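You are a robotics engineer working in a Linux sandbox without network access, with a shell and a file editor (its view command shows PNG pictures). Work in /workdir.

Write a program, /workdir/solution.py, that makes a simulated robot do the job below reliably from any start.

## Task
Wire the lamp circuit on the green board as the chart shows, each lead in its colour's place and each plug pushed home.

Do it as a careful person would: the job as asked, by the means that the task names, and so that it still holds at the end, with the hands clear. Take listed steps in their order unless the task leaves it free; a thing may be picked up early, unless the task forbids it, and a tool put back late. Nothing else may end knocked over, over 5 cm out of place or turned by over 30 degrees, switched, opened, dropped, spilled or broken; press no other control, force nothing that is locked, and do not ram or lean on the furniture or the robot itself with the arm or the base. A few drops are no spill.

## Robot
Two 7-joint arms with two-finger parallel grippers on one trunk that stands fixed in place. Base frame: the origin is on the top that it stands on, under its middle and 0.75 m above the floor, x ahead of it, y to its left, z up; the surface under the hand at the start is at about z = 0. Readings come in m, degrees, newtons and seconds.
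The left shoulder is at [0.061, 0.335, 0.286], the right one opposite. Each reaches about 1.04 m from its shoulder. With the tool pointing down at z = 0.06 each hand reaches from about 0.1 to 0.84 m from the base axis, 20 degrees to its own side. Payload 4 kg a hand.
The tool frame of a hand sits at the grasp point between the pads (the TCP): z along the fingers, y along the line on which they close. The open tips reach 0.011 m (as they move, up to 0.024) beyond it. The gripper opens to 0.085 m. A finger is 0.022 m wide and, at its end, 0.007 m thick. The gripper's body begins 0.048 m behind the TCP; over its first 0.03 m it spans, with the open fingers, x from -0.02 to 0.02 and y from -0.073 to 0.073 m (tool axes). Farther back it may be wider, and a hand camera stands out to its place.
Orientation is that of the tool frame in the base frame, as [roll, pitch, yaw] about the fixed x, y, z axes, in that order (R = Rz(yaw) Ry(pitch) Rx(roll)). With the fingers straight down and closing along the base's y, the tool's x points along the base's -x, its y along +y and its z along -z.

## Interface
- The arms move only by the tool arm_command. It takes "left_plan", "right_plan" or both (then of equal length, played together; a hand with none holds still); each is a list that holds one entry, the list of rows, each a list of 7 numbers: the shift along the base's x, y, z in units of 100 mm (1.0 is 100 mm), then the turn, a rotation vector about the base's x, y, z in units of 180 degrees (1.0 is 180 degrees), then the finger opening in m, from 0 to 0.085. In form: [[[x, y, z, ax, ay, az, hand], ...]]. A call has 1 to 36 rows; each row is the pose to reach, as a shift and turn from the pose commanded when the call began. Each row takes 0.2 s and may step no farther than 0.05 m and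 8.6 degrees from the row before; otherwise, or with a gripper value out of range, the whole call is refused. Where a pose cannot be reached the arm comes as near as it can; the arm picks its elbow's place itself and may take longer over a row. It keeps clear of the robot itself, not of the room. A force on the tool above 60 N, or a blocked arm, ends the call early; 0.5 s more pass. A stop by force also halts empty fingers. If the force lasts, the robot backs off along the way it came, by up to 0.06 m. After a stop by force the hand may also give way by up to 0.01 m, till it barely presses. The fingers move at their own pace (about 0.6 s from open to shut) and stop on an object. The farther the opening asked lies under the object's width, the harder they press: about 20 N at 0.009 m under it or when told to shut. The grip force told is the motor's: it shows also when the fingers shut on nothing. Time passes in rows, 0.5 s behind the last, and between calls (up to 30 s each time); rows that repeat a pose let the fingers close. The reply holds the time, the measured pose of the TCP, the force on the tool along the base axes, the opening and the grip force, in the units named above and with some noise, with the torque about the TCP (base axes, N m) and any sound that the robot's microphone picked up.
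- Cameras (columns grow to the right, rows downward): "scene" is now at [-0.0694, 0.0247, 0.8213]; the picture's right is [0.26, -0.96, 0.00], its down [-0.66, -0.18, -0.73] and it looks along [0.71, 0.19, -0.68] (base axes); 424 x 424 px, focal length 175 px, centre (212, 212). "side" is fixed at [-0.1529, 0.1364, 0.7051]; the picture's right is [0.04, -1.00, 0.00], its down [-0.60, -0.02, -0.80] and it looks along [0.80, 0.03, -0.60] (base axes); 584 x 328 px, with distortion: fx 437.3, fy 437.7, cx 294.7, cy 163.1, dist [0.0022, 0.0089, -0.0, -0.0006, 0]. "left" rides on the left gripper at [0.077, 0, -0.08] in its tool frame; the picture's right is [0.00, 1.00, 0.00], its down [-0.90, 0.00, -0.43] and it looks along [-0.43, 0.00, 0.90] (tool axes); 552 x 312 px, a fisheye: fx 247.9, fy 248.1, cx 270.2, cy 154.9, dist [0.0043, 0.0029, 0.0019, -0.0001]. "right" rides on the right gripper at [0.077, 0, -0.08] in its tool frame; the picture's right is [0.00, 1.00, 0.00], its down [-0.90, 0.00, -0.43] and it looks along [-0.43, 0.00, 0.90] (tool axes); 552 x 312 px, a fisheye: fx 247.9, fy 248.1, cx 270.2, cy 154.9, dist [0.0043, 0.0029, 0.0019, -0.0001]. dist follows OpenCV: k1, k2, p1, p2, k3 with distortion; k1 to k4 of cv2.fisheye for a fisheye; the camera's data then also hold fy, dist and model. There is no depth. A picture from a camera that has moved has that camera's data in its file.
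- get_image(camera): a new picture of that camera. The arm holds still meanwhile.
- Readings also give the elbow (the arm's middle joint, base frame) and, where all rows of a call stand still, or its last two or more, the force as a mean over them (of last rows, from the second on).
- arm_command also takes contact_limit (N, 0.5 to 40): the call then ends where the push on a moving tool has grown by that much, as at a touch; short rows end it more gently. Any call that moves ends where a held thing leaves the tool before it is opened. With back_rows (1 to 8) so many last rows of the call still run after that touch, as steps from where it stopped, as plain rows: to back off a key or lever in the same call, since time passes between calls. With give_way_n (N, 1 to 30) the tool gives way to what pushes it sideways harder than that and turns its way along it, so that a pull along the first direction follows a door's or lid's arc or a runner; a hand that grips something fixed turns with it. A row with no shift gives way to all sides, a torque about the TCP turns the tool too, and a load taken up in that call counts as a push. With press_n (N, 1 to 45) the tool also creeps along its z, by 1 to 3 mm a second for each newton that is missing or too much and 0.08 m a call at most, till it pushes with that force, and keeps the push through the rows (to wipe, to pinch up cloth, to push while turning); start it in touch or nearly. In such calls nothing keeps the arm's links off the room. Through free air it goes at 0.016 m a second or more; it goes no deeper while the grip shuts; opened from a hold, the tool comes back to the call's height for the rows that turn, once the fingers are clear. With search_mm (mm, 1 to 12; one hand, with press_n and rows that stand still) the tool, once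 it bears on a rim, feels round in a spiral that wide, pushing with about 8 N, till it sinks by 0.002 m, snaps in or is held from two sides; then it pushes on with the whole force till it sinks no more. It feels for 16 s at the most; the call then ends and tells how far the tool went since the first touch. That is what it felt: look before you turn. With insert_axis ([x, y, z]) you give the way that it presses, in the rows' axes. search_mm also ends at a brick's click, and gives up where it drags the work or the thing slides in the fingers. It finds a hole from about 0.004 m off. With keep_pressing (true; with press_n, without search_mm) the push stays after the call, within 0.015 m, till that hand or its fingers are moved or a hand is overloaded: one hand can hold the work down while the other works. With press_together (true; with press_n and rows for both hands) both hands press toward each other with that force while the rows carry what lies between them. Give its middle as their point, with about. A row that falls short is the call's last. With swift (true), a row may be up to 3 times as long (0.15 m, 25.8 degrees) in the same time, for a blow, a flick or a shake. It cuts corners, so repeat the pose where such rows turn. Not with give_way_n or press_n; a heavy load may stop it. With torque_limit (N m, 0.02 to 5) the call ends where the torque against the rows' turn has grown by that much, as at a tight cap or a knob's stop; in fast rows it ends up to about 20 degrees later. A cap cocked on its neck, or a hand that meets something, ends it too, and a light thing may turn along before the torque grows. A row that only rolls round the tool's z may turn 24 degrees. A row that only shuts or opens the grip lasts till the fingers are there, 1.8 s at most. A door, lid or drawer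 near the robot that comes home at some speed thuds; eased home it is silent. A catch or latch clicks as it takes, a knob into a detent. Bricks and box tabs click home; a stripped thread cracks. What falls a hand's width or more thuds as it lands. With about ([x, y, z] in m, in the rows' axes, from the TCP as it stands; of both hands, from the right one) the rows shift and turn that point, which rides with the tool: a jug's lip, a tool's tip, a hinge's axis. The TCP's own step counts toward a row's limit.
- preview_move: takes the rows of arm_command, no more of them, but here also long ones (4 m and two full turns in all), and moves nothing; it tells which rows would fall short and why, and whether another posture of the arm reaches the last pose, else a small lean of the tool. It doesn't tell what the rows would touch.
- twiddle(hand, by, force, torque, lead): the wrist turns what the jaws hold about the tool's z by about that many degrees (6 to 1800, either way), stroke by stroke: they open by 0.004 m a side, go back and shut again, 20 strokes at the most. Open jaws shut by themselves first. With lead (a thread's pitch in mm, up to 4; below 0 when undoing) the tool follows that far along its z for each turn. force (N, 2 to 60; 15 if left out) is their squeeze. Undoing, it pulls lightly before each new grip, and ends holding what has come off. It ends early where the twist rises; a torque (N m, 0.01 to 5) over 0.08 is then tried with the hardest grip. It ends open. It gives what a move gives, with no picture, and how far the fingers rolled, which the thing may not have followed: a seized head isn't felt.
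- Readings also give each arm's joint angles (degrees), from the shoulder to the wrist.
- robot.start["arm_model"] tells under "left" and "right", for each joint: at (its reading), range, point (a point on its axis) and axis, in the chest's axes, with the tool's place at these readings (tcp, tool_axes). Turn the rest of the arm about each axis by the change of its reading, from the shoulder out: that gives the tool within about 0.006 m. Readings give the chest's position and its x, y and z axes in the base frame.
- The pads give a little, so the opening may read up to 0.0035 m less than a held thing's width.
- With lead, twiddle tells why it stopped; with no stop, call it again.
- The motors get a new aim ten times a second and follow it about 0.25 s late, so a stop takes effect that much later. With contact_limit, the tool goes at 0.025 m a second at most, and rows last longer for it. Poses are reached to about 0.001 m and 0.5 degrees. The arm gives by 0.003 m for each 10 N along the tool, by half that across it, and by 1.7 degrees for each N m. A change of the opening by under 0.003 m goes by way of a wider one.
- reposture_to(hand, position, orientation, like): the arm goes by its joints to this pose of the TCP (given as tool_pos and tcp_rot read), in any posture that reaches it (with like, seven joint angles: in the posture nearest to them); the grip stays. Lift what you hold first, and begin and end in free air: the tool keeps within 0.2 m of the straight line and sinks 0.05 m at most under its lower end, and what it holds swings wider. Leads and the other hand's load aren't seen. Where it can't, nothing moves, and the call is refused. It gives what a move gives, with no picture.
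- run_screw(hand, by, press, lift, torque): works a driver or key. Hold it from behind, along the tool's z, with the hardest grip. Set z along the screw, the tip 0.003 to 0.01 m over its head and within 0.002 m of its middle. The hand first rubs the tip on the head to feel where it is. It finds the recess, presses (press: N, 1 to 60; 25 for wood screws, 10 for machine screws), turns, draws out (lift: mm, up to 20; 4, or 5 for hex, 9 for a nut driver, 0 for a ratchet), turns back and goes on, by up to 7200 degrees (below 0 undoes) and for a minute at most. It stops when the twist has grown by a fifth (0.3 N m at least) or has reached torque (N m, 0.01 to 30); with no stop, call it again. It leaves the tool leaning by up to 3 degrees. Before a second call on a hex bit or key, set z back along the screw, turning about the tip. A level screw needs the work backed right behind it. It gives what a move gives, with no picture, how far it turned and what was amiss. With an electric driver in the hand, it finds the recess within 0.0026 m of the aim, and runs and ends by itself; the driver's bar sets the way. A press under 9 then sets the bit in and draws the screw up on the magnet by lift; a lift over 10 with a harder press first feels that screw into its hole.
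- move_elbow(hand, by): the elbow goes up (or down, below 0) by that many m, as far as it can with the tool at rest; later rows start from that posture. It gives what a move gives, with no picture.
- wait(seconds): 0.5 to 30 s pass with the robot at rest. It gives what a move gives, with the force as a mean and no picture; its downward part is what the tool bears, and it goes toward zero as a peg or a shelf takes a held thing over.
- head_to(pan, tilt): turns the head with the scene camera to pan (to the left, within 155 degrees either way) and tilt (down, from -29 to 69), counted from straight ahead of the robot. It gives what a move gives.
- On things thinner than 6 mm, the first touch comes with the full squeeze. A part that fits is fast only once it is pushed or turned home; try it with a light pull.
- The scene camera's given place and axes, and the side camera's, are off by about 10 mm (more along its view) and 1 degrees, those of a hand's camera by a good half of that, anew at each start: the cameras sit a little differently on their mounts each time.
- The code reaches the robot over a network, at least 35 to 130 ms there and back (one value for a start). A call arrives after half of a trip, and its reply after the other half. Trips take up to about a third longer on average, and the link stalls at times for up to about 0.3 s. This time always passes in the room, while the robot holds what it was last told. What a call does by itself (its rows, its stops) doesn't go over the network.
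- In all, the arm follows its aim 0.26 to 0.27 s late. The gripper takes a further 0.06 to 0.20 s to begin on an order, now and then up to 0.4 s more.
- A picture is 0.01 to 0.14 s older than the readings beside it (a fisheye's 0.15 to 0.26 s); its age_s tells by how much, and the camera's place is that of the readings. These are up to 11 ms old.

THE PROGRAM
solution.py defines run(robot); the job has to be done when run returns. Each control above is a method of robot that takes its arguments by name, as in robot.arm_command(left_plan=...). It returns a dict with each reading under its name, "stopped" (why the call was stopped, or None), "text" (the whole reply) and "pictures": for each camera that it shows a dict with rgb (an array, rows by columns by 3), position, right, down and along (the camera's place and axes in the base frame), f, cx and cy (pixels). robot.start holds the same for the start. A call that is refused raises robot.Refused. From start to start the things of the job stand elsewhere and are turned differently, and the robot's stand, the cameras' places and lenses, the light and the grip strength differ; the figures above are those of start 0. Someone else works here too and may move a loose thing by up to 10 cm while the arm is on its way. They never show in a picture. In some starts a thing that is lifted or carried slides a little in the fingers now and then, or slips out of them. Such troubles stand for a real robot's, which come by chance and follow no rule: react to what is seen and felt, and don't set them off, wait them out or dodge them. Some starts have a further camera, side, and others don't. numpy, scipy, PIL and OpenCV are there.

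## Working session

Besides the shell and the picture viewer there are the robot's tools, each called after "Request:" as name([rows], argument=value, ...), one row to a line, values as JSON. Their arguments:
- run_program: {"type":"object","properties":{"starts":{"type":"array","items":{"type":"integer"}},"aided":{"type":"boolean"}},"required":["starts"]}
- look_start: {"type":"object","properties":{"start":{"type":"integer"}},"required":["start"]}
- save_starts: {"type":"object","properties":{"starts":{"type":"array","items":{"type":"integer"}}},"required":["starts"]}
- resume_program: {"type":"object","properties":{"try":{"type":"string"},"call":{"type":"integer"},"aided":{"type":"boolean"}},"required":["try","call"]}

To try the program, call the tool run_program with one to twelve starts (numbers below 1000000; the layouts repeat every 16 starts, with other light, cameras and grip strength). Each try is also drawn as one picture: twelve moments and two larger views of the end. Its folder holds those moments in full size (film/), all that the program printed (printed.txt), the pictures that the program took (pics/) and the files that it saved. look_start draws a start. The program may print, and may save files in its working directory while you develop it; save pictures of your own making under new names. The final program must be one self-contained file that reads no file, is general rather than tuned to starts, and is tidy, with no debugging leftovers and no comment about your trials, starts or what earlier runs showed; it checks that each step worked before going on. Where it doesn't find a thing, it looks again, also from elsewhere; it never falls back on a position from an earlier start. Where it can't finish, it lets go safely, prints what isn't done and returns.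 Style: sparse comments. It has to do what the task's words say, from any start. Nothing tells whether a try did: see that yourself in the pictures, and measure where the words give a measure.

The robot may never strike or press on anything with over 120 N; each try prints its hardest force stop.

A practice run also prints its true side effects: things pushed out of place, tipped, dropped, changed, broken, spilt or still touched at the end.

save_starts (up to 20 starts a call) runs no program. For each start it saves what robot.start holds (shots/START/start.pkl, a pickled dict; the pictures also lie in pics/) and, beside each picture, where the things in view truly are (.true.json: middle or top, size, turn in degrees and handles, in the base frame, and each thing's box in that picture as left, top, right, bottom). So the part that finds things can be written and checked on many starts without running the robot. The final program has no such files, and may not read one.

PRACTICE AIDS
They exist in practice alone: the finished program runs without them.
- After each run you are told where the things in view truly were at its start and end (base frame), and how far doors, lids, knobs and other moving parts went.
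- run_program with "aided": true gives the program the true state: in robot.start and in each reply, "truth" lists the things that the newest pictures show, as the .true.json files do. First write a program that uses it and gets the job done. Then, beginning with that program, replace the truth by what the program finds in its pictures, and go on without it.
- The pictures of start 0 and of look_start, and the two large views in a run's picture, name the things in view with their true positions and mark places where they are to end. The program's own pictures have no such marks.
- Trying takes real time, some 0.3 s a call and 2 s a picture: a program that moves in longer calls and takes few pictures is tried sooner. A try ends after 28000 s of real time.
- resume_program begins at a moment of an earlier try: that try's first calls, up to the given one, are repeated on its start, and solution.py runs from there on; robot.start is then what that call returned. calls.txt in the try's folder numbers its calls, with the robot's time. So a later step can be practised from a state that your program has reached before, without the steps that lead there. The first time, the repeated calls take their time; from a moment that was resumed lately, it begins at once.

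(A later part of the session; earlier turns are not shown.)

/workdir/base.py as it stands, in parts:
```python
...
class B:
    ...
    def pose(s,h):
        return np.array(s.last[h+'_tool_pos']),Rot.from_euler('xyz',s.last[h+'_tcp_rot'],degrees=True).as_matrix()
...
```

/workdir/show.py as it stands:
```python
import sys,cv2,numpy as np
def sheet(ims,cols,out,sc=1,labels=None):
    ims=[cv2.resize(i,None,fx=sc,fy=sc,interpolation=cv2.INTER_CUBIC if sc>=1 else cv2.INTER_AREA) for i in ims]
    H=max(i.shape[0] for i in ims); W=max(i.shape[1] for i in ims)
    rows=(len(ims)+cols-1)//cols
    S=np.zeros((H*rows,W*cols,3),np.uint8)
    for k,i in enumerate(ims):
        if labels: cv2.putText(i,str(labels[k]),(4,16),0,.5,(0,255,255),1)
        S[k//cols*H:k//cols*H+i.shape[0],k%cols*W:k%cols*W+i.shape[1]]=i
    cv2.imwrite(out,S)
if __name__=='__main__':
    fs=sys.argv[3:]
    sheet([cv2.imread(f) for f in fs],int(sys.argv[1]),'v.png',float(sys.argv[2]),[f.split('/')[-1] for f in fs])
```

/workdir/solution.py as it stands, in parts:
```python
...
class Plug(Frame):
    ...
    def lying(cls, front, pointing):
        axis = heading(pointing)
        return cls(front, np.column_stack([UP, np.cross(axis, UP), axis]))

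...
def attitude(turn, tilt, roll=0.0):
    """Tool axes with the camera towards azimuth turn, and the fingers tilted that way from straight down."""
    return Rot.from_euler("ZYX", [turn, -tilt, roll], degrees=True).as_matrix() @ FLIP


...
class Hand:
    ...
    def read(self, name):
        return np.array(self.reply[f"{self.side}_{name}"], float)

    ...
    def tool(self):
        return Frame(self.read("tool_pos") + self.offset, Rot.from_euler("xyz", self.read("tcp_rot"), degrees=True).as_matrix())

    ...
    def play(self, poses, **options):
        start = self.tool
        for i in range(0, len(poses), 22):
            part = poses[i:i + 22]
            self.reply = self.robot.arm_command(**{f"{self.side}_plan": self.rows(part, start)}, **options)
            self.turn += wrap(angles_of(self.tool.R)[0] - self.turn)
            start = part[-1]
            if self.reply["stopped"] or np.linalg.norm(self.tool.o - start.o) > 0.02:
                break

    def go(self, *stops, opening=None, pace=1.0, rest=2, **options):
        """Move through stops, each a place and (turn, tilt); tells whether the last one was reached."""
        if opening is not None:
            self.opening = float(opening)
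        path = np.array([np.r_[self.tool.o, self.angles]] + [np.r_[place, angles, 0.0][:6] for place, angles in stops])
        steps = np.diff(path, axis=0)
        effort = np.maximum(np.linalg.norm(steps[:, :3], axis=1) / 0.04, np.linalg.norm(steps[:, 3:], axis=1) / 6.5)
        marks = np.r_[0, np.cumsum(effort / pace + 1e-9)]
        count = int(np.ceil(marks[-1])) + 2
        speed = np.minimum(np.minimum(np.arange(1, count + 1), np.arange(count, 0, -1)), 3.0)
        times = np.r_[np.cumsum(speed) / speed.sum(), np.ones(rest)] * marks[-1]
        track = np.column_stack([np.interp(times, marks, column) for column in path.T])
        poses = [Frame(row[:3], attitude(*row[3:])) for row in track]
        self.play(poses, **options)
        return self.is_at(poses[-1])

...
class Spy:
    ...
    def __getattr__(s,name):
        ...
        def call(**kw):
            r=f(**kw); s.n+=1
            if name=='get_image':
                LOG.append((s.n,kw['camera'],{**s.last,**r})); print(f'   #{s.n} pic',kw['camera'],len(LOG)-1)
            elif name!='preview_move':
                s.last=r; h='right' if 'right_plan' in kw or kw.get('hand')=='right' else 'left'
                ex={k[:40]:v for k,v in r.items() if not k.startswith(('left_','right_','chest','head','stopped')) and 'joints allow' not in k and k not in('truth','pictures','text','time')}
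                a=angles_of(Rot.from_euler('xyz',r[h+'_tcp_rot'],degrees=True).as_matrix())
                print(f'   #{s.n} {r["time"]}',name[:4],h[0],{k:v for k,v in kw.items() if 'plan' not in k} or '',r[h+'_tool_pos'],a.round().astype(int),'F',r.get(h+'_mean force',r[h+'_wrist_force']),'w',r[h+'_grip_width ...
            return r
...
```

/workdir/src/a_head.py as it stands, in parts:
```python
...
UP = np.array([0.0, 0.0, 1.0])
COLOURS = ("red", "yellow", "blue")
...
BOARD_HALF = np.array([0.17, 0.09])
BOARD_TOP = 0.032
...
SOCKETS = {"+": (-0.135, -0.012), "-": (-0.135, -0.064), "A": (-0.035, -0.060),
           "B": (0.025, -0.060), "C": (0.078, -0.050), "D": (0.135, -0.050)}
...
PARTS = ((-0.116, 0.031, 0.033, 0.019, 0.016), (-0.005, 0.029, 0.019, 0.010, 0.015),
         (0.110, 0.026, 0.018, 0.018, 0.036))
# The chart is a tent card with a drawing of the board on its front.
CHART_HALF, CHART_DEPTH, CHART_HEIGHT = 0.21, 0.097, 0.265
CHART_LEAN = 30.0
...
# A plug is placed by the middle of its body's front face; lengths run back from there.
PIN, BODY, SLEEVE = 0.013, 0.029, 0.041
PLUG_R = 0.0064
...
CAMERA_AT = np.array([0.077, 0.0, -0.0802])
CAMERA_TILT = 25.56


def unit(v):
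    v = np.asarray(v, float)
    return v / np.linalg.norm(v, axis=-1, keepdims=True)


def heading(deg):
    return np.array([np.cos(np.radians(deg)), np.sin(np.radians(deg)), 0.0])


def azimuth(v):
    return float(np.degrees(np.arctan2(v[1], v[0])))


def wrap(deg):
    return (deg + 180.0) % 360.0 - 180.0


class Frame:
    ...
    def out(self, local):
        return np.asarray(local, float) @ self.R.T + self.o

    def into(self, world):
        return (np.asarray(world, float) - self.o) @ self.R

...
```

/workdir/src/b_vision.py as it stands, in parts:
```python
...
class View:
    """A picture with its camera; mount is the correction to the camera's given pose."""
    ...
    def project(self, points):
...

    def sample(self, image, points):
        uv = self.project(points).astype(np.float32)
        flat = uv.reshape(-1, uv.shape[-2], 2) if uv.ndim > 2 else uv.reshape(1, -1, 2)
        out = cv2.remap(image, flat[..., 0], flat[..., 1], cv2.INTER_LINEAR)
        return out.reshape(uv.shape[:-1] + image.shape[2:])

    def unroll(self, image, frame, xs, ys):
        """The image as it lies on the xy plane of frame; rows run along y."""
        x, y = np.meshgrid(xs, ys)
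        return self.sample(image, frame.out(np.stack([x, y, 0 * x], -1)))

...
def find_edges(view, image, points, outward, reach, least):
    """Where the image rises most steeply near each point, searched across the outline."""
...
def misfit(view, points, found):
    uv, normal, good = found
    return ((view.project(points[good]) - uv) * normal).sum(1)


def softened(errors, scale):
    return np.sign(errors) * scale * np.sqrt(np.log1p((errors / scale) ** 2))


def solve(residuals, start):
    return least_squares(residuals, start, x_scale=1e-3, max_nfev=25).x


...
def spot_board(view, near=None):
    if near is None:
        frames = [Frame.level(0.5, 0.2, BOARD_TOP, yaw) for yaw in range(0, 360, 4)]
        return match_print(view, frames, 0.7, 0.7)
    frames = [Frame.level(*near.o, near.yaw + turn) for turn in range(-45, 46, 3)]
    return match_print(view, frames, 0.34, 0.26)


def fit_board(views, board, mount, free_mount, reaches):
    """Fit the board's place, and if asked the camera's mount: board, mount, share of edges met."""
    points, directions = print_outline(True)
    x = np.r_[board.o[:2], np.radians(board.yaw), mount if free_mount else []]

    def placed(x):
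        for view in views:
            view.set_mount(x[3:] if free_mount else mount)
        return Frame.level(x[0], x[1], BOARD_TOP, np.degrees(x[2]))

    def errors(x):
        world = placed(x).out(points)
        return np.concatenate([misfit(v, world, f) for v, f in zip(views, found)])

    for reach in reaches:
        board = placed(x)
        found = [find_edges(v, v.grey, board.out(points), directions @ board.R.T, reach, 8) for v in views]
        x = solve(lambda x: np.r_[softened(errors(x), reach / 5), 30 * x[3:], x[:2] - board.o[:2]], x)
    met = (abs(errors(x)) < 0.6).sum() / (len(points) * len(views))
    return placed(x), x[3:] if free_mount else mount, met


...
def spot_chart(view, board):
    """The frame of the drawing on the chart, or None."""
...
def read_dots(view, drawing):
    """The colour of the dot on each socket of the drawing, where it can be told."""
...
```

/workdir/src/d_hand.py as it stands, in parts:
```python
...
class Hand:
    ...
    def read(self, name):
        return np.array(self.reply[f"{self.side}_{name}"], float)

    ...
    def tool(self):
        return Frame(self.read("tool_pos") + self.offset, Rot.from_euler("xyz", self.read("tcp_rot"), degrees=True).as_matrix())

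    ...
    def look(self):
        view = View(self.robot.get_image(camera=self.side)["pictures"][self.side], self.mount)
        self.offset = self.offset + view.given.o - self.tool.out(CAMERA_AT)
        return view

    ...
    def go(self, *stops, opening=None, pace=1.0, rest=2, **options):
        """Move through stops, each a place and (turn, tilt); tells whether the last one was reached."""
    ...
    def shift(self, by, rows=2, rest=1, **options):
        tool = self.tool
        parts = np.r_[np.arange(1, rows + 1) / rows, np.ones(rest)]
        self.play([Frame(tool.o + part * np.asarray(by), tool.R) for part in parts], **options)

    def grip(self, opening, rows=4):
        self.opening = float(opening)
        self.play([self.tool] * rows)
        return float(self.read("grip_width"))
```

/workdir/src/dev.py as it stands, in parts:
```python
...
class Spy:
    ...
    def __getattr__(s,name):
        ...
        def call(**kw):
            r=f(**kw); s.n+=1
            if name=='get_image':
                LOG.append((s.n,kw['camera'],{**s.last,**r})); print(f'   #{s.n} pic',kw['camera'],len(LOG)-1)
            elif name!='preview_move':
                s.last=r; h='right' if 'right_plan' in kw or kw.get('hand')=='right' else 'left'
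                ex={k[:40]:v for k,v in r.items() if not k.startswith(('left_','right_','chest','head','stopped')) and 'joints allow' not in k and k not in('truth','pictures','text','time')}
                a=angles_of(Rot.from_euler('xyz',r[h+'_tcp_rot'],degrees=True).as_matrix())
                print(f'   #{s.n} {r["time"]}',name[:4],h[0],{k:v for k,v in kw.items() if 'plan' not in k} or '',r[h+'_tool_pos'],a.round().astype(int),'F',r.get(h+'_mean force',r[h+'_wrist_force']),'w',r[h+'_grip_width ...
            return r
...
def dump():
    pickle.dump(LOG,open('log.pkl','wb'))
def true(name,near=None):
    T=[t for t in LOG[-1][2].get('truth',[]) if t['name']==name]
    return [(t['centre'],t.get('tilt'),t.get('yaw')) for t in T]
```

```bash
cd /workdir; grep TEST runs/005_start0/printed.txt; python3 - <<'E'
import pickle,sys,numpy as np,cv2
from show import sheet
L=pickle.load(open('runs/005_start0/log.pkl','rb')); M=pickle.load(open('runs/004_start0/log.pkl','rb'))
sheet([(255*(e[2]['pictures']['left']['rgb'][130:300,220:320,::-1]/255)**.6).astype(np.uint8) for e in [M[6],M[7],M[8]]+L],7,'v.png',2.5)
E
```

```text
TEST [ 1.5 -0. ] before [ 2.  -0.8 17. ] after [ 2.   0.1 14. ]
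TEST [ 2.5 -0. ] before [ 2.9  0.4 17.4] after [ 2.8  0.9 14. ]
TEST [ 3.5 -0. ] before [ 3.2  0.2 17.2] after [ 4.6  0.7 14.6]
TEST [-1.5  0. ] before [-2.9 -0.5 16.3] after [-1.8 -0.1  8.4]
TEST [-2.5  0. ] before [-2.8 -0.1 17.3] after [-2.4 -0.1  8.4]
TEST [-3.5  0. ] before [-3.7  0.3 16.8] after [-2.9  0.1  8.3]
TEST [-0.   2.5] before [ 0.3  2.7 16.5] after [ 0.3  3.  14.2]
TEST [ 0.  -2.5] before [ 0.2 -3.1 17.2] after [ 0.1 -3.  14.1]
```

View /workdir/v.png

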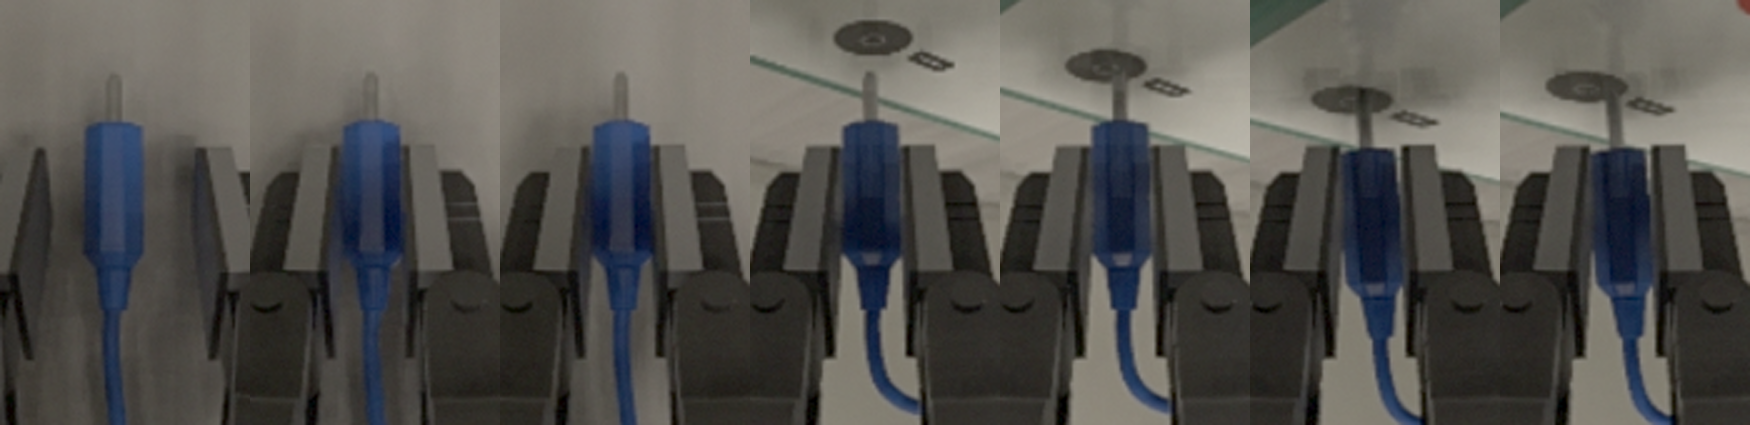

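```bash
cd /workdir; sed -i "s/'w',r\[h+'_grip_width'\]/'w',r[h+'_grip_width'],r[h+'_finger_force']/" src/dev.py; cat > src/exp3.py <<'E'
def run(robot):
    robot=Spy(robot)
    try: exp(robot)
    finally: dump()
def exp(robot):
    L=Hand(robot,'left'); L.turn=-95; L.opening=0.; L.look()
    S=np.array([0.57361441,0.44464599,0.032]); held=np.array([0.00254834,-0.00120651,0.03966627])
    def front(): return L.tool.out(held)-S
    f,l=heading(-95),heading(-5)
    L.shift(-.012*f+.0145*UP-front())
    for i in range(14):
        L.shift(-.001*UP,rest=3); print('T',(front()*1e3).round(1),L.read('mean force'),L.read('finger_force'),L.read('grip_width'),L.read('torque'))
        if i%3==2: L.look(); print('T',true('blue plug')[-1])
        if L.read('mean force')[2]>28: break
    L.shift(.02*UP); L.look()
    L.go((L.tool.o+.08*UP,(-60,0)),(np.array([.69,.44,.1]),(50,30)),(np.array([.668,.434,.035]),(50,50))); L.grip(.03); L.shift(.06*UP)
    for w,t in ((.03,50),(.013,50),(.013,0)):
        L.go((np.array([.72,.42,.05]),(50,t)),opening=w); L.look(); L.shift((.031-L.tool.o[2])*UP)
        for i in range(14):
            L.shift(-.001*UP,rest=3); print('T',w,t,L.tool.o,L.read('mean force'))
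            if L.read('mean force')[2]>5: break
        L.shift(.03*UP)
E
cat src/a_head.py src/b_vision.py src/c_plug.py src/d_hand.py src/dev.py src/exp3.py > solution.py
```

```text
(no output)
```

Request:
resume_program(try="004_start0", call=28, aided=true)

```text
start 0: the program ran to its end; ended at 148 s after 67 calls; force stops 0; side effects: none; picture: runs/006_start0/film.png
truly, at the start (base frame, m): red lead middle [0.683, 0.279, 0.003]; red plug middle [0.545, 0.118, 0.006], turned -76.0 degrees; red plug middle [0.822, 0.439, 0.006], turned -79.0 degrees; yellow lead middle [0.533, 0.177, 0.003]; yellow plug middle [0.396, 0.016, 0.006], turned -100.0 degrees; yellow plug middle [0.67, 0.339, 0.006], turned -106.0 degrees; blue lead middle [0.541, 0.29, 0.003]; blue plug middle [0.402, 0.13, 0.006], turned -126.0 degrees; blue plug middle [0.68, 0.45, 0.006], turned -64.0 degrees; slide switch middle [0.412, 0.403, 0.044], slid to 0.0 (shut 0.0, open 0.014); wiring chart middle [0.237, 0.558, 0.133], turned 43.0 degrees; circuit board middle [0.44, 0.39, 0.033], turned 42.0 degrees
truly, at the end (base frame, m): red lead middle [0.683, 0.279, 0.003]; red plug middle [0.545, 0.118, 0.006], turned -76.0 degrees; red plug middle [0.822, 0.439, 0.006], turned -79.0 degrees; yellow lead middle [0.533, 0.177, 0.003]; yellow plug middle [0.396, 0.016, 0.006], turned -100.0 degrees; yellow plug middle [0.67, 0.339, 0.006], turned -106.0 degrees; blue lead middle [0.575, 0.284, 0.004]; blue plug middle [0.416, 0.157, 0.006], turned 127.0 degrees; blue plug middle [0.679, 0.445, 0.007], turned -61.0 degrees; circuit board middle [0.44, 0.39, 0.033], turned 42.0 degrees; slide switch middle [0.412, 0.403, 0.044], slid to 0.0 (shut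 0.0, open 0.014)
truly, parts that move: slide switch slides from 0 (shut) to 14 (open) mm: 0 at the start, 0 to 0 on the way, 0 at the end
-74]  
T 0.013 50 [0.72090772 0.42005753 0.02430537] [-0.27 -1.98  4.06]
   #53 127.3 arm_ l  [0.7212, 0.4198, 0.024] [50 50  0] F [-0.79, -2.03, 5.99] w 0.0123 0.0 q [ 39  71  52  92  -1   8 -74]  
T 0.013 50 [0.72090772 0.42005753 0.02430537] [-0.79 -2.03  5.99]
   #54 128.5 arm_ l  [0.7212, 0.4205, 0.0508] [50 50  0] F [-0.7, 0.5, -0.2] w 0.0129 0.1 q [ 39  68  52  93   0  10 -72]  
   #55 131.4 arm_ l  [0.7205, 0.4194, 0.0511] [50  0  0] F [-0.23, -0.17, 0.06] w 0.0129 0.0 q [ -5  63   8  49  -7  69 -39]  
   #56 pic left 8
   #57 132.7 arm_ l  [0.7192, 0.4193, 0.0302] [50  0  0] F [-0.2, -0.3, -1.0] w 0.0129 0.1 q [ -5  64   8  50  -7  66 -39]  
   #58 134.3 arm_ l  [0.7193, 0.4194, 0.0291] [50  0  0] F [0.21, -0.04, 0.2] w 0.0129 0.1 q [ -5  64   8  50  -7  66 -39]  
T 0.013 0 [0.71878623 0.41999764 0.0293011 ] [ 0.21 -0.04  0.2 ]
   #59 135.8 arm_ l  [0.7192, 0.4192, 0.0281] [50  0  0] F [-0.16, -0.24, -0.07] w 0.0129 0.0 q [ -5  64   8  50  -8  66 -39]  
T 0.013 0 [0.71868623 0.41979764 0.0283011 ] [-0.16 -0.24 -0.07]
   #60 137.4 arm_ l  [0.7203, 0.4196, 0.0271] [50  0  0] F [0.46, 0.22, -0.07] w 0.0129 0.1 q [ -5  65   8  50  -8  66 -39]  
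T 0.013 0 [0.71978623 0.42019764 0.0273011 ] [ 0.46  0.22 -0.07]
   #61 139.0 arm_ l  [0.7204, 0.4194, 0.0261] [50  0  0] F [0.05, -0.25, 0.06] w 0.0129 0.1 q [ -5  65   8  50  -8  66 -39]  
T 0.013 0 [0.71988623 0.41999764 0.0263011 ] [ 0.05 -0.25  0.06]
   #62 140.6 arm_ l  [0.7201, 0.4196, 0.025] [50  0  0] F [-0.38, 0.08, 0.03] w 0.0129 0.0 q [ -5  65   8  50  -8  66 -39]  
T 0.013 0 [0.71958623 0.42019764 0.0252011 ] [-0.38  0.08  0.03]
   #63 142.2 arm_ l  [0.7203, 0.4195, 0.0244] [50  0  0] F [0.08, 0.01, 0.93] w 0.0129 0.1 q [ -5  65   8  50  -8  66 -39]  
T 0.013 0 [0.71978623 0.42009764 0.0246011 ] [0.08 0.01 0.93]
   #64 143.8 arm_ l  [0.7203, 0.4202, 0.0243] [50  0  0] F [-0.32, -1.57, 2.21] w 0.0135 0.5 q [ -5  65   8  50  -8  66 -39]  
T 0.013 0 [0.71978623 0.42079764 0.0245011 ] [-0.32 -1.57  2.21]
   #65 145.3 arm_ l  [0.7204, 0.4201, 0.0243] [50  0  0] F [-0.63, -1.27, 4.01] w 0.0128 0.3 q [ -5  65   8  50  -8  66 -39]  
T 0.013 0 [0.71988623 0.42069764 0.0245011 ] [-0.63 -1.27  4.01]
   #66 146.9 arm_ l  [0.7204, 0.4201, 0.0243] [50  0  0] F [-1.57, -1.31, 5.23] w 0.0128 0.1 q [ -5  65   8  50  -8  66 -39]  
T 0.013 0 [0.71988623 0.42069764 0.0245011 ] [-1.57 -1.31  5.23]
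   #67 148.1 arm_ l  [0.7204, 0.4184, 0.0506] [50  0  0] F [0.7, -0.3, 0.8] w 0.0128 0.1 q [ -5  63   8  49  -7  69 -39]
```

```bash
cd /workdir; grep '^T' runs/006_start0/printed.txt | awk '!/\[ ?-?0\.[0-9]+ +-?0\.[0-9]+ +-?0\.[0-9]+ *\]$/'
```

```text
T ([0.573, 0.455, 0.059], 1, 87.0)
T [ 1.3 12.8 14.1] [-1.04 -0.51 10.38] 19.7 0.0127 [0.19 0.05 0.  ]
T ([0.574, 0.456, 0.059], 2, 87.0)
T [ 2.6 13.1 14.3] [-0.74 -0.69 14.99] 20.0 0.0127 [0.3  0.01 0.  ]
T ([0.575, 0.456, 0.059], 3, 87.0)
T ([0.575, 0.457, 0.059], 4, 87.0)
T 0.03 50 [0.72000772 0.41865753 0.02430537] [-0.38 -1.52  2.57]
T 0.03 50 [0.72000772 0.41865753 0.02430537] [-0.5  -0.82  4.19]
T 0.03 50 [0.72000772 0.41865753 0.02430537] [-0.85 -1.07  5.63]
T 0.013 50 [0.72090772 0.42005753 0.02430537] [ 0.41 -1.04  2.07]
T 0.013 50 [0.72090772 0.42005753 0.02430537] [-0.27 -1.98  4.06]
T 0.013 50 [0.72090772 0.42005753 0.02430537] [-0.79 -2.03  5.99]
T 0.013 0 [0.71978623 0.42079764 0.0245011 ] [-0.32 -1.57  2.21]
T 0.013 0 [0.71988623 0.42069764 0.0245011 ] [-0.63 -1.27  4.01]
T 0.013 0 [0.71988623 0.42069764 0.0245011 ] [-1.57 -1.31  5.23]
```

```bash
cd /workdir; grep '^T' runs/006_start0/printed.txt | head -18
```

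```text
T [ 0.8 12.  14.3] [ 0.06 -0.12  1.23] 19.8 0.0127 [ 0.02 -0.02 -0.05]
T [ 0.6 11.9 14.3] [1.37 0.06 3.53] 20.0 0.0127 [ 0.09 -0.07 -0.03]
T [ 0.7 12.1 14.3] [-0.56 -0.86  6.12] 19.7 0.0127 [ 0.07 -0.02  0.04]
T ([0.573, 0.455, 0.059], 1, 87.0)
T [ 0.9 11.8 14.3] [-1.16 -0.67  7.64] 20.0 0.0127 [0.12 0.06 0.02]
T [ 0.9 11.9 14.3] [-0.18 -1.18  8.85] 20.2 0.0127 [ 0.2  -0.01 -0.02]
T [ 1.3 12.8 14.1] [-1.04 -0.51 10.38] 19.7 0.0127 [0.19 0.05 0.  ]
T ([0.574, 0.456, 0.059], 2, 87.0)
T [ 1.4 12.9 14.4] [-1.04  0.37 11.86] 20.0 0.0127 [0.31 0.03 0.01]
T [ 1.5 12.9 14.4] [-1.04 -0.13 11.89] 20.0 0.0127 [0.23 0.08 0.04]
T [ 2.6 13.1 14.3] [-0.74 -0.69 14.99] 20.0 0.0127 [0.3  0.01 0.  ]
T ([0.575, 0.456, 0.059], 3, 87.0)
T [ 2.4 13.2 14. ] [-0.46 -0.6  14.66] 19.7 0.0127 [0.3  0.03 0.03]
T [ 2.7 13.3 13.8] [-0.79 -0.46 16.46] 19.9 0.0127 [ 0.33  0.01 -0.02]
T [ 2.9 13.6 13.1] [-0.21  0.05 17.19] 20.0 0.0127 [ 0.33 -0.01 -0.02]
T ([0.575, 0.457, 0.059], 4, 87.0)
T [ 3.1 13.  11.6] [-0.52 -0.4  16.63] 19.6 0.0127 [ 0.3  -0.01  0.04]
T [ 3.2 13.4 10.6] [-0.43 -0.38 17.11] 19.5 0.0127 [0.36 0.01 0.06]
```

```bash
cd /workdir; python3 - <<'E'
p='src/a_head.py'; s=open(p).read()
s=s.replace("PIN, BODY, SLEEVE = 0.013, 0.029, 0.041","PIN, BODY, SLEEVE = 0.014, 0.029, 0.041")
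s=s.replace("CAMERA_TILT = 25.56\n","")
s=s.replace("CHART_HALF, CHART_DEPTH, CHART_HEIGHT = 0.21, 0.097, 0.265","CHART_HALF, CHART_DEPTH, CHART_HEIGHT = 0.21, 0.193, 0.265")
open(p,'w').write(s)
p='src/b_vision.py'; s=open(p).read()
s=s.replace('''    met = (abs(errors(x)) < 0.6).sum() / (len(points) * len(views))
    return placed(x), x[3:] if free_mount else mount, met''','''    board = placed(x)
    in_sight = sum(view.sees(board.out(points)).sum() for view in views)
    return board, x[3:] if free_mount else mount, (abs(errors(x)) < 0.8).sum() / max(in_sight, 100)''')
s=s.replace('''    def sample(self, image, points):''','''    def sees(self, points):
        uv = self.project(points)
        return ((uv > 3) & (uv < np.array(self.grey.shape[::-1]) - 4)).all(-1)

    def sample(self, image, points):''')
open(p,'w').write(s)
E
cat > src/c_plug.py <<'E'
# ---------------------------------------------------------------- plugs

class Plug(Frame):
    """Origin in the front face of the body, z out along the pin, y across (level, or along the jaws)."""

    @classmethod
    def pointing(cls, front, axis, across=None):
        across = unit(np.cross(axis, UP) if across is None else across - (across @ axis) * axis)
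        return cls(front, np.column_stack([np.cross(across, axis), across, axis]))

    @property
    def axis(self):
        return self.R[:, 2]

    @property
    def middle(self):
        return self.at(BODY / 2)

    @property
    def dip(self):
        return float(np.degrees(np.arcsin(-self.axis[2])))

    def at(self, back):
        return self.o - np.multiply.outer(back, self.axis)

    def nudged(self, d):
        frame = super().nudged(d)
        return Plug(frame.o, frame.R)

    def inside(self, frame):
        return Plug(frame.into(self.o), frame.R.T @ self.R)

    def carried_by(self, frame):
        return Plug(frame.out(self.o), frame.R @ self.R)


def plug_probes():
    """Points back and aside from the front face, weighted for what is and is not coloured there."""
    groups = (([(b, s) for b in np.arange(0.003, 0.028, 0.004) for s in (-0.004, 0, 0.004)], 0.8),
              ([(b, 0) for b in (0.033, 0.036, 0.039, 0.043)], 0.2),
              ([(b, s) for b in np.arange(0.002, 0.042, 0.005) for s in (-0.0095, 0.0095)], -0.5),
              ([(b, s) for b in (0.035, 0.039) for s in (-0.0065, 0.0065)], -0.15),
              ([(b, s) for b in (-0.003, -0.007, -0.011) for s in (-0.004, 0, 0, 0, 0.004)], -0.5))
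    return (np.array([p for points, _ in groups for p in points]),
            np.array([weight / len(points) for points, weight in groups for _ in points]))


def plug_scores(view, share, middles, axes):
    """How well the picture shows a plug at each middle along each axis; 1 at best."""
    probes, weights = plug_probes()
    middles, axes = np.broadcast_arrays(middles, axes)
    aside = unit(np.cross(axes, middles - view.camera.o))
    points = (middles[..., None, :] + (BODY / 2 - probes[:, :1]) * axes[..., None, :]
              + probes[:, 1:] * aside[..., None, :])
    return view.sample(share, points) @ weights


def match_plug(view, share, middle):
    """The best level plug near a point: score, plug."""
    axes = np.array([heading(turn) for turn in range(0, 360, 5)])
    for step, span in ((0.003, range(-3, 4)), (0.001, range(-2, 3))):
        spots = middle + step * np.array([(i, j, 0) for i in span for j in span])
        scores = plug_scores(view, share, spots[:, None], axes)
        i, j = np.unravel_index(scores.argmax(), scores.shape)
        middle = spots[i]
    return float(scores[i, j]), Plug.pointing(middle + axes[j] * BODY / 2, axes[j])


def spot_plugs(view, colour, area, half_x, half_y):
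    """Plugs of a colour that seem to lie in the xy plane of area: (score, plug)."""
    cell, share = 0.0015, view.share(colour)
    xs, ys = np.arange(-half_x, half_x, cell), np.arange(-half_y, half_y, cell)
    thick = cv2.GaussianBlur(view.unroll(share, area, xs, ys), (0, 0), 0.005 / cell)
    found = []
    for _ in range(24):
        _, peak, _, (i, j) = cv2.minMaxLoc(thick)
        if peak < 0.42:
            break
        cv2.circle(thick, (i, j), int(0.02 / cell), 0, -1)
        found.append(match_plug(view, share, area.out([xs[i], ys[j], 0])))
    return found


def at_height(view, point, height):
    """Where the camera's ray through a point meets a height."""
    eye = view.camera.o
    return eye + np.multiply.outer((height - eye[2]) / (point[2] - eye[2]), point - eye)


def cross_bearings(first, second, colour, seen):
    """The plug in space, from how it seems to lie in the first view and from the second: score, plug."""
    ray = unit(seen.middle - first.camera.o)
    middles = at_height(first, seen.middle, np.arange(PLUG_R, 0.11, 0.002))
    axes = unit(seen.axis + np.tan(np.radians(np.arange(-45, 61, 5)))[:, None] * ray)
    middles = middles[:, None, None] + np.arange(-0.006, 0.0061, 0.002)[:, None] * axes[:, None]
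    axes = np.broadcast_to(axes[:, None], middles.shape)
    scores = sum(plug_scores(view, view.share(colour), middles, axes) for view in (first, second)) / 2
    best = np.unravel_index((scores - 0.1 * abs(axes[..., 2])).argmax(), scores.shape)
    return float(scores[best]), Plug.pointing(middles[best] + axes[best] * BODY / 2, axes[best])


def plug_outline(view, plug):
    """The coloured part's outline as the camera sees it, in the plug's frame: points, directions."""
    eye, axis = plug.into(view.camera.o), np.array([0.0, 0.0, 1.0])
    facing = unit(eye * [1, 1, 0])
    aside = np.cross(axis, facing)
    points, inward, along = [], [], []
    for back in np.r_[np.linspace(0.002, BODY - 0.002, 14), np.linspace(BODY + 0.0045, SLEEVE - 0.001, 4)]:
        radius = PLUG_R if back < BODY else np.interp(back, [BODY + 0.003, SLEEVE], [0.0039, 0.0027])
        for side in (-1, 1):
            points.append(side * radius * aside - back * axis)
            inward.append(-side * aside)
            along.append(axis)
    rim = facing * (-1 if eye[2] > 0 else 1)
    for a in np.radians([-50, -40, -30, -20, 20, 30, 40, 50]):
        points.append(PLUG_R * (np.cos(a) * rim + np.sin(a) * aside))
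        inward.append(-axis)
        along.append(np.cos(a) * aside - np.sin(a) * rim)
    return np.array(points), np.array([inward, along])


def fit_plug(views, colour, plug, slack, reaches=(4, 2.5, 1.5)):
    """Refine a plug's pose; slack is how far it may be off along and about its axes. Gives plug, share met."""
    tints = [view.tint(colour) for view in views]
    d = np.zeros(6)

    def errors(d):
        now = plug.nudged(d)
        return np.concatenate([misfit(v, now.out(o[0]), f) for v, o, f in zip(views, outlines, found)])

    for reach in reaches:
        now = plug.nudged(d)
        outlines = [plug_outline(view, now) for view in views]
        found = [find_edges(view, tint, now.out(points), directions @ now.R.T, reach, 4)
                 for view, tint, (points, directions) in zip(views, tints, outlines)]
        d = solve(lambda d: np.r_[softened(errors(d), reach / 3), 0.6 * d / np.r_[slack, 0.01]], d)
    return plug.nudged(d), (abs(errors(d)) < 1.3).sum() / sum(len(o[0]) for o in outlines)


def standing_height(view, colour, socket):
    """How far the body of the plug in a socket stands off the board, from its shoulder; None if none is there."""
    share = view.share(colour)
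    aside = unit(np.cross(UP, socket - view.camera.o))
    heights = np.arange(0.008, 0.062, 0.0005)
    rows = socket + heights[:, None, None] * UP + np.arange(-0.009, 0.0091, 0.0005)[:, None] * aside
    widths = 0.0005 * view.sample(share, rows).sum(1)
    slope = abs(unit(socket + BODY * UP - view.camera.o)[2])
    shoulder = BODY + 0.002 + 0.7 * PLUG_R * slope / np.sqrt(1 - slope ** 2)
    gaps = np.arange(-0.004, PIN + 0.001, 0.0005)
    steps = []
    for gap in gaps:
        body = widths[(heights > gap + shoulder - 0.012) & (heights <= gap + shoulder)]
        sleeve = widths[(heights > gap + shoulder) & (heights < gap + shoulder + 0.008)]
        steps.append(np.minimum(body, 0.014).mean() - np.clip(sleeve, 0.005, 0.014).mean())
    return float(gaps[np.argmax(steps)]) if max(steps) > 0.0025 else None


E
cat > src/d_hand.py <<'E'
# ---------------------------------------------------------------- the arm

FLIP = np.diag([1.0, -1.0, -1.0])
UPPER_ARM, FOREARM, WRIST_TO_TCP = 0.4208, 0.3143, 0.3095
FINGER_CORNER = np.array([-0.011, 0.0, 0.0244])


class Trouble(Exception):
    """A step did not work."""


def attitude(turn, tilt, roll=0.0):
    """Tool axes with the camera towards azimuth turn, and the fingers tilted that way from straight down."""
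    return Rot.from_euler("ZYX", [turn, -tilt, roll], degrees=True).as_matrix() @ FLIP


def angles_of(axes):
    return Rot.from_matrix(axes @ FLIP).as_euler("ZYX", degrees=True) * [1, -1, 1]


def working_turn(turn):
    """The same azimuth within the range that the left wrist turns through."""
    return wrap(turn + 20.0) - 20.0


def gripper_points(opening):
    """Points on the outside of the fingers, the linkage and the housings, in the tool frame."""
    half = opening / 2
    sections = [(0.011, half + 0.0075, 0.0244), (0.011, half + 0.0135, 0.016), (0.011, half + 0.0135, 0.004),
                (0.013, half + 0.0135, -0.008), (0.014, half + 0.0145, -0.02), (0.014, half + 0.026, -0.032),
                (0.02, half + 0.039, -0.048), (0.02, 0.068, -0.072), (0.038, 0.038, -0.105), (0.047, 0.047, -0.16)]
    points = [(i * x, j * y, z) for x, y, z in sections for i in (-1, 0, 1) for j in (-1, 1)]
    points += [(i * 0.011, j * half, z) for i in (-1, 0, 1) for j in (-1, 1) for z in (0.0244, 0.012)]
    points += [(x, y, z) for x in (-0.056, 0.065, 0.099) for y in (-0.02, 0, 0.02) for z in (-0.084, -0.123)]
    return np.array(points)


class Hand:
    def __init__(self, robot, side):
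        self.robot, self.side, self.reply = robot, side, robot.start
        self.opening = float(np.clip(self.read("grip_width"), 0, 0.085))
        self.shoulder = np.array(robot.start["chest position"]) + robot.start["arm_model"][side]["point"][1]
        self.turn = 180.0
        self.offset = np.zeros(3)
        self.mount = np.zeros(6)
        self.aim = self.read("tool_pos")
        self.heard = ""

    def read(self, name):
        return np.array(self.reply[f"{self.side}_{name}"], float)

    @property
    def tool(self):
        axes = Rot.from_euler("xyz", self.read("tcp_rot"), degrees=True).as_matrix()
        return Frame(self.read("tool_pos") + self.offset, axes)

    @property
    def angles(self):
        turn, tilt, roll = angles_of(self.tool.R)
        return np.array([self.turn + wrap(turn - self.turn), tilt, roll])

    @property
    def force(self):
        return self.read("mean force" if f"{self.side}_mean force" in self.reply else "wrist_force")

    def reaches(self, place, angles):
        """Whether the arm takes this pose with its elbow up and its wrist clear of its limits."""
        fingers = attitude(*angles)[:, 2]
        span = place - WRIST_TO_TCP * fingers - self.shoulder
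        length = np.linalg.norm(span)
        if not 0.3 < length < 0.72:
            return False
        along = (length ** 2 + UPPER_ARM ** 2 - FOREARM ** 2) / (2 * length)
        elbow = along * unit(span) + np.sqrt(UPPER_ARM ** 2 - along ** 2) * unit(UP - span * span[2] / length ** 2)
        bend = np.degrees(np.arccos(unit(span - elbow) @ fingers))
        return bend < 111 and abs(angles[0] - azimuth(span)) < 160

    def look(self):
        view = View(self.robot.get_image(camera=self.side)["pictures"][self.side], self.mount)
        # The camera's given place tells the hand's place more truly than the TCP reading does.
        self.offset = self.offset + view.given.o - self.tool.out(CAMERA_AT)
        return view

    def took(self, reply):
        self.reply = reply
        self.heard += str(reply.get("heard", ""))
        self.turn += wrap(angles_of(self.tool.R)[0] - self.turn)

    def play(self, poses, **options):
        """Run poses as rows; tells whether they ran to their end."""
        axes = self.tool.R
        for i in range(0, len(poses), 24):
            part = poses[i:i + 24]
            rows = [[*map(float, (pose.o - self.offset - self.aim) * 10),
                     *map(float, Rot.from_matrix(pose.R @ axes.T).as_rotvec() / np.pi), self.opening] for pose in part]
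            self.took(self.robot.arm_command(**{f"{self.side}_plan": [rows]}, **options))
            self.aim, axes = part[-1].o - self.offset, part[-1].R
            off = self.read("tool_pos") - self.aim
            if self.reply["stopped"] or any("out of reach" in key for key in self.reply) or np.linalg.norm(off) > 0.02:
                self.aim = self.read("tool_pos")
                return False
        if np.linalg.norm(self.force) < 2:
            self.aim = self.aim + 0.3 * off
        return True

    def go(self, *stops, opening=None, pace=1.0, **options):
        """Move through stops, each a place and (turn, tilt); tells whether the last one was reached."""
        if opening is not None:
            self.opening = float(opening)
        path = np.array([np.r_[self.aim + self.offset, self.angles]] + [np.r_[p, angles, 0.0][:6] for p, angles in stops])
        steps = np.diff(path, axis=0)
        effort = np.maximum(np.linalg.norm(steps[:, :3], axis=1) / 0.04, np.linalg.norm(steps[:, 3:], axis=1) / 6.5)
        marks = np.r_[0, np.cumsum(effort / pace + 1e-9)]
        count = int(np.ceil(marks[-1])) + 2
        speed = np.minimum(np.minimum(np.arange(1, count + 1), np.arange(count, 0, -1)), 3.0)
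        times = np.r_[np.cumsum(speed) / speed.sum(), 1, 1] * marks[-1]
        track = np.column_stack([np.interp(times, marks, column) for column in path.T])
        poses = [Frame(row[:3], attitude(*row[3:])) for row in track]
        self.play(poses, **options)
        askew = np.degrees(Rot.from_matrix(self.tool.R @ poses[-1].R.T).magnitude())
        return np.linalg.norm(self.tool.o - poses[-1].o) < 0.005 and askew < 2.5

    def must_go(self, *stops, **options):
        if not self.go(*stops, **options):
            raise Trouble(self.reply["stopped"] or "the hand fell short of its pose")

    def slide_to(self, place, step=0.01, **options):
        start, axes = self.aim + self.offset, self.tool.R
        count = max(2, int(np.ceil(np.linalg.norm(place - start) / step)))
        parts = np.r_[np.arange(1, count + 1) / count, 1, 1]
        return self.play([Frame(start + part * (place - start), axes) for part in parts], **options)

    def grip(self, opening):
        self.opening = float(opening)
        self.play([Frame(self.aim + self.offset, self.tool.R)] * 4)
        return float(self.read("grip_width"))

    def straighten(self):
        """In free air with the fingers down: bring the elbow back up and the wrist back to its usual side."""
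        joints = self.read("joint angles")
        if abs(joints[2]) < 35 and abs(joints[4]) < 45 and joints[5] > 0:
            return
        swing = azimuth(self.tool.o - self.shoulder)
        like = [-swing, 35.0, 0.0, 70.0, 0.0, 75.0, float(np.clip(swing - self.angles[0], -170, 170))]
        try:
            self.took(self.robot.reposture_to(hand=self.side, position=self.read("tool_pos").tolist(),
                                              orientation=self.read("tcp_rot").tolist(), like=like))
        except self.robot.Refused:
            return
        self.aim = self.read("tool_pos")


E
cat > src/e_job.py <<'E'
# ---------------------------------------------------------------- the job

GRIP_BACK = 0.021
PLUG_TURN = -95.0
SEAT_FORCE = 15.0


def box_distance(points, low, high):
    q = np.maximum(np.asarray(low) - points, points - np.asarray(high))
    return np.linalg.norm(np.maximum(q, 0), axis=-1) + np.minimum(q.max(-1), 0)


def grasp_pose(plug, lean, skew=0.0, aside=0.0, depth=0.0056):
    """Place and angles of a hand that leans back over the wire by lean, its finger corners depth under the axis."""
    angles = (working_turn(azimuth(plug.axis) + skew), lean - plug.dip)
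    corner = plug.at(GRIP_BACK) - depth * plug.R[:, 0] + aside * plug.R[:, 1]
    place = corner - attitude(*angles) @ FINGER_CORNER
    lowest = Frame(place, attitude(*angles)).out(gripper_points(0.02))[:, 2].min()
    return place + max(0.0, 0.0008 - lowest) * UP, angles


class Job:
    def __init__(self, robot):
        self.robot = robot
        self.hand = Hand(robot, "left")
        self.board = self.chart = self.held = None
        self.wiring, self.seated, self.lying = {}, set(), {}
        self.mistaken = []

    def socket(self, name):
        return self.board.out([*SOCKETS[name], 0])

    def clearance(self, points, but=None):
        """How far points keep from the board, the chart and the plugs."""
        local = self.board.into(points)
        gaps = [box_distance(local, [*-BOARD_HALF, -1], [*BOARD_HALF, 0])]
        gaps += [box_distance(local, [x - a, y - b, -1], [x + a, y + b, h]) for x, y, a, b, h in PARTS]
        for x, y in (SOCKETS[name] for name in self.seated):
            gaps.append(box_distance(local, [x, y, -1], [x, y, SLEEVE]) - PLUG_R)
        for plug in (plug for plugs in self.lying.values() for plug in plugs):
            if but is None or np.linalg.norm(plug.middle - but.middle) > 0.015:
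                gaps.append(box_distance(plug.into(points), [0, 0, -BODY], [0, 0, 0]) - PLUG_R + 0.003)
        if self.chart is not None:
            gaps.append(box_distance(self.chart.into(points), [-CHART_HALF, -0.175, -CHART_DEPTH], [CHART_HALF, 0.14, 0]) - 0.01)
        return np.min(gaps, axis=0).min(-1)

    # ---- looking

    def vantage(self, local, turn, tilt):
        """A pose over the board, drawn towards the shoulder as far as the reach asks."""
        place, angles = self.board.out(local), (working_turn(self.board.yaw + turn), tilt)
        for _ in range(20):
            if self.hand.reaches(place, angles):
                break
            place = place + 0.012 * unit((self.hand.shoulder - place) * [1, 1, 0]) * np.sign(
                np.linalg.norm((self.hand.shoulder - place)[:2]) - 0.4)
        return place, angles

    def rise_to(self, place, angles, opening=0.085):
        """Up and out of the wires first, then over with the fingers down."""
        hand = self.hand
        here, (turn, tilt, _) = hand.tool.o, hand.angles
        stops = []
        if here[2] < 0.18:
            stops.append((np.r_[here[:2], 0.18], (turn, np.clip(tilt, -15, 15))))
            hand.go(*stops)
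        if not hand.go((place, angles), opening=opening):
            hand.straighten()
            hand.go((place, angles))
        hand.straighten()

    def find_board(self):
        pictures = self.robot.start["pictures"]
        sights = [spot_board(View(pictures[name])) for name in ("left", "right") if name in pictures]
        for pan, tilt in ((None, None), (30, 50), (0, 55), (60, 50), (-30, 50)):
            if max((score for score, _ in sights), default=0) > 0.45:
                break
            if pan is not None:
                self.robot.head_to(pan=pan, tilt=tilt)
            sights.append(spot_board(View(self.robot.get_image(camera="scene")["pictures"]["scene"])))
        score, self.board = max(sights, key=lambda sight: sight[0])
        if score < 0.3:
            raise Trouble("the board is not to be seen")

    def follow_board(self, view, enough=0.5):
        """The board as this view shows it, also if it has been moved; None if it does not."""
        board, _, met = fit_board([view], self.board, self.hand.mount, False, (5, 3, 2, 2))
        if met < enough:
            score, guess = spot_board(view, self.board)
            if guess is None:
                return None
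            board, _, met = fit_board([view], guess, self.hand.mount, False, (10, 6, 3, 2, 2))
        note("board", board.o, board.yaw, met)
        return board if met >= enough else None

    def survey(self):
        """See the board from all round, which also tells how the hand's camera really sits."""
        hand = self.hand
        tour = [((0, -0.1, 0.26), 90, 5), ((0.1, -0.1, 0.19), 0, 8), ((0, -0.13, 0.15), -90, 5), ((0.03, -0.15, 0.12), -150, -8)]
        for _ in range(3):
            views, boards = [], []
            for stop in tour:
                hand.go(self.vantage(*stop), opening=0.085)
                view = hand.look()
                score, guess = spot_board(view, self.board)
                if score < 0.3:
                    score, guess = spot_board(view)
                if score >= 0.3:
                    views.append(view)
                    boards.append(guess)
                    self.board = guess
            if len(views) >= 3 and np.ptp([board.o for board in boards], axis=0).max() < 0.03:
                board, mount, met = fit_board(views, self.board, np.zeros(6), True, (12, 8, 5, 3, 2, 2))
                each = [fit_board([view], board, mount, False, (3, 2)) for view in views]
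                note("survey", board.o, board.yaw, mount, met, [(np.round((b.o - board.o) * 1e3, 2), round(m, 2)) for b, _, m in each])
                if all(m > 0.5 and np.linalg.norm(b.o - board.o) < 0.001 for b, _, m in each):
                    self.board, hand.mount = board, mount
                    return
            tour.reverse()
        raise Trouble("the board could not be measured")

    def read_chart(self):
        dots = {}
        for x, z, tilt in ((0, 0.25, -24), (-0.08, 0.22, -30), (0.08, 0.22, -30), (-0.16, 0.27, -22), (0.16, 0.27, -22), (0, 0.3, -12)):
            self.hand.go(self.vantage((x, -0.06, z), -90, tilt), opening=0.085)
            view = self.hand.look()
            drawing = spot_chart(view, self.board)
            if drawing is None:
                continue
            self.chart = drawing
            dots.update(read_dots(view, drawing))
            note("chart", drawing.o, dots)
            if sorted(dots.values()) == sorted(2 * COLOURS):
                self.wiring = dots
                return
        raise Trouble("the chart could not be read")

    def is_loose(self, view, plug):
        """False for what only looks like a lying plug: print, parts of the board, and plugs in sockets."""
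        ray = at_height(view, plug.middle, np.arange(PLUG_R, 0.3, 0.004))
        local = self.board.into(ray)
        columns = [(*SOCKETS[name], SLEEVE + 0.01) for name in self.seated] + [(*PARTS[2][:2], PARTS[2][4])]
        if any(box_distance(local, [x, y, 0], [x, y, h]).min() < 0.01 for x, y, h in columns):
            return False
        if self.chart is not None:
            if box_distance(self.chart.into(ray), [-CHART_HALF, -0.165, -0.1], [CHART_HALF, 0.14, 0]).min() < 0.002:
                return False
        over_board = (abs(self.board.into(at_height(view, plug.middle, BOARD_TOP))[:2]) < BOARD_HALF).all()
        return over_board == (plug.middle[2] > BOARD_TOP)

    def loose_plugs(self, view, colour, centre, half_x, half_y):
        """The loose plugs of a colour round a centre, the surest first."""
        found = [sight for z in (PLUG_R, BOARD_TOP + PLUG_R)
                 for sight in spot_plugs(view, colour, Frame([*centre[:2], z], self.board.R), half_x, half_y)]
        plugs = []
        for score, plug in sorted(found, key=lambda sight: -sight[0]):
            if score > 0.62 and self.is_loose(view, plug) and all(
                    np.linalg.norm(plug.middle - other.at(BODY * 0.8)) > 0.03 for other in plugs):
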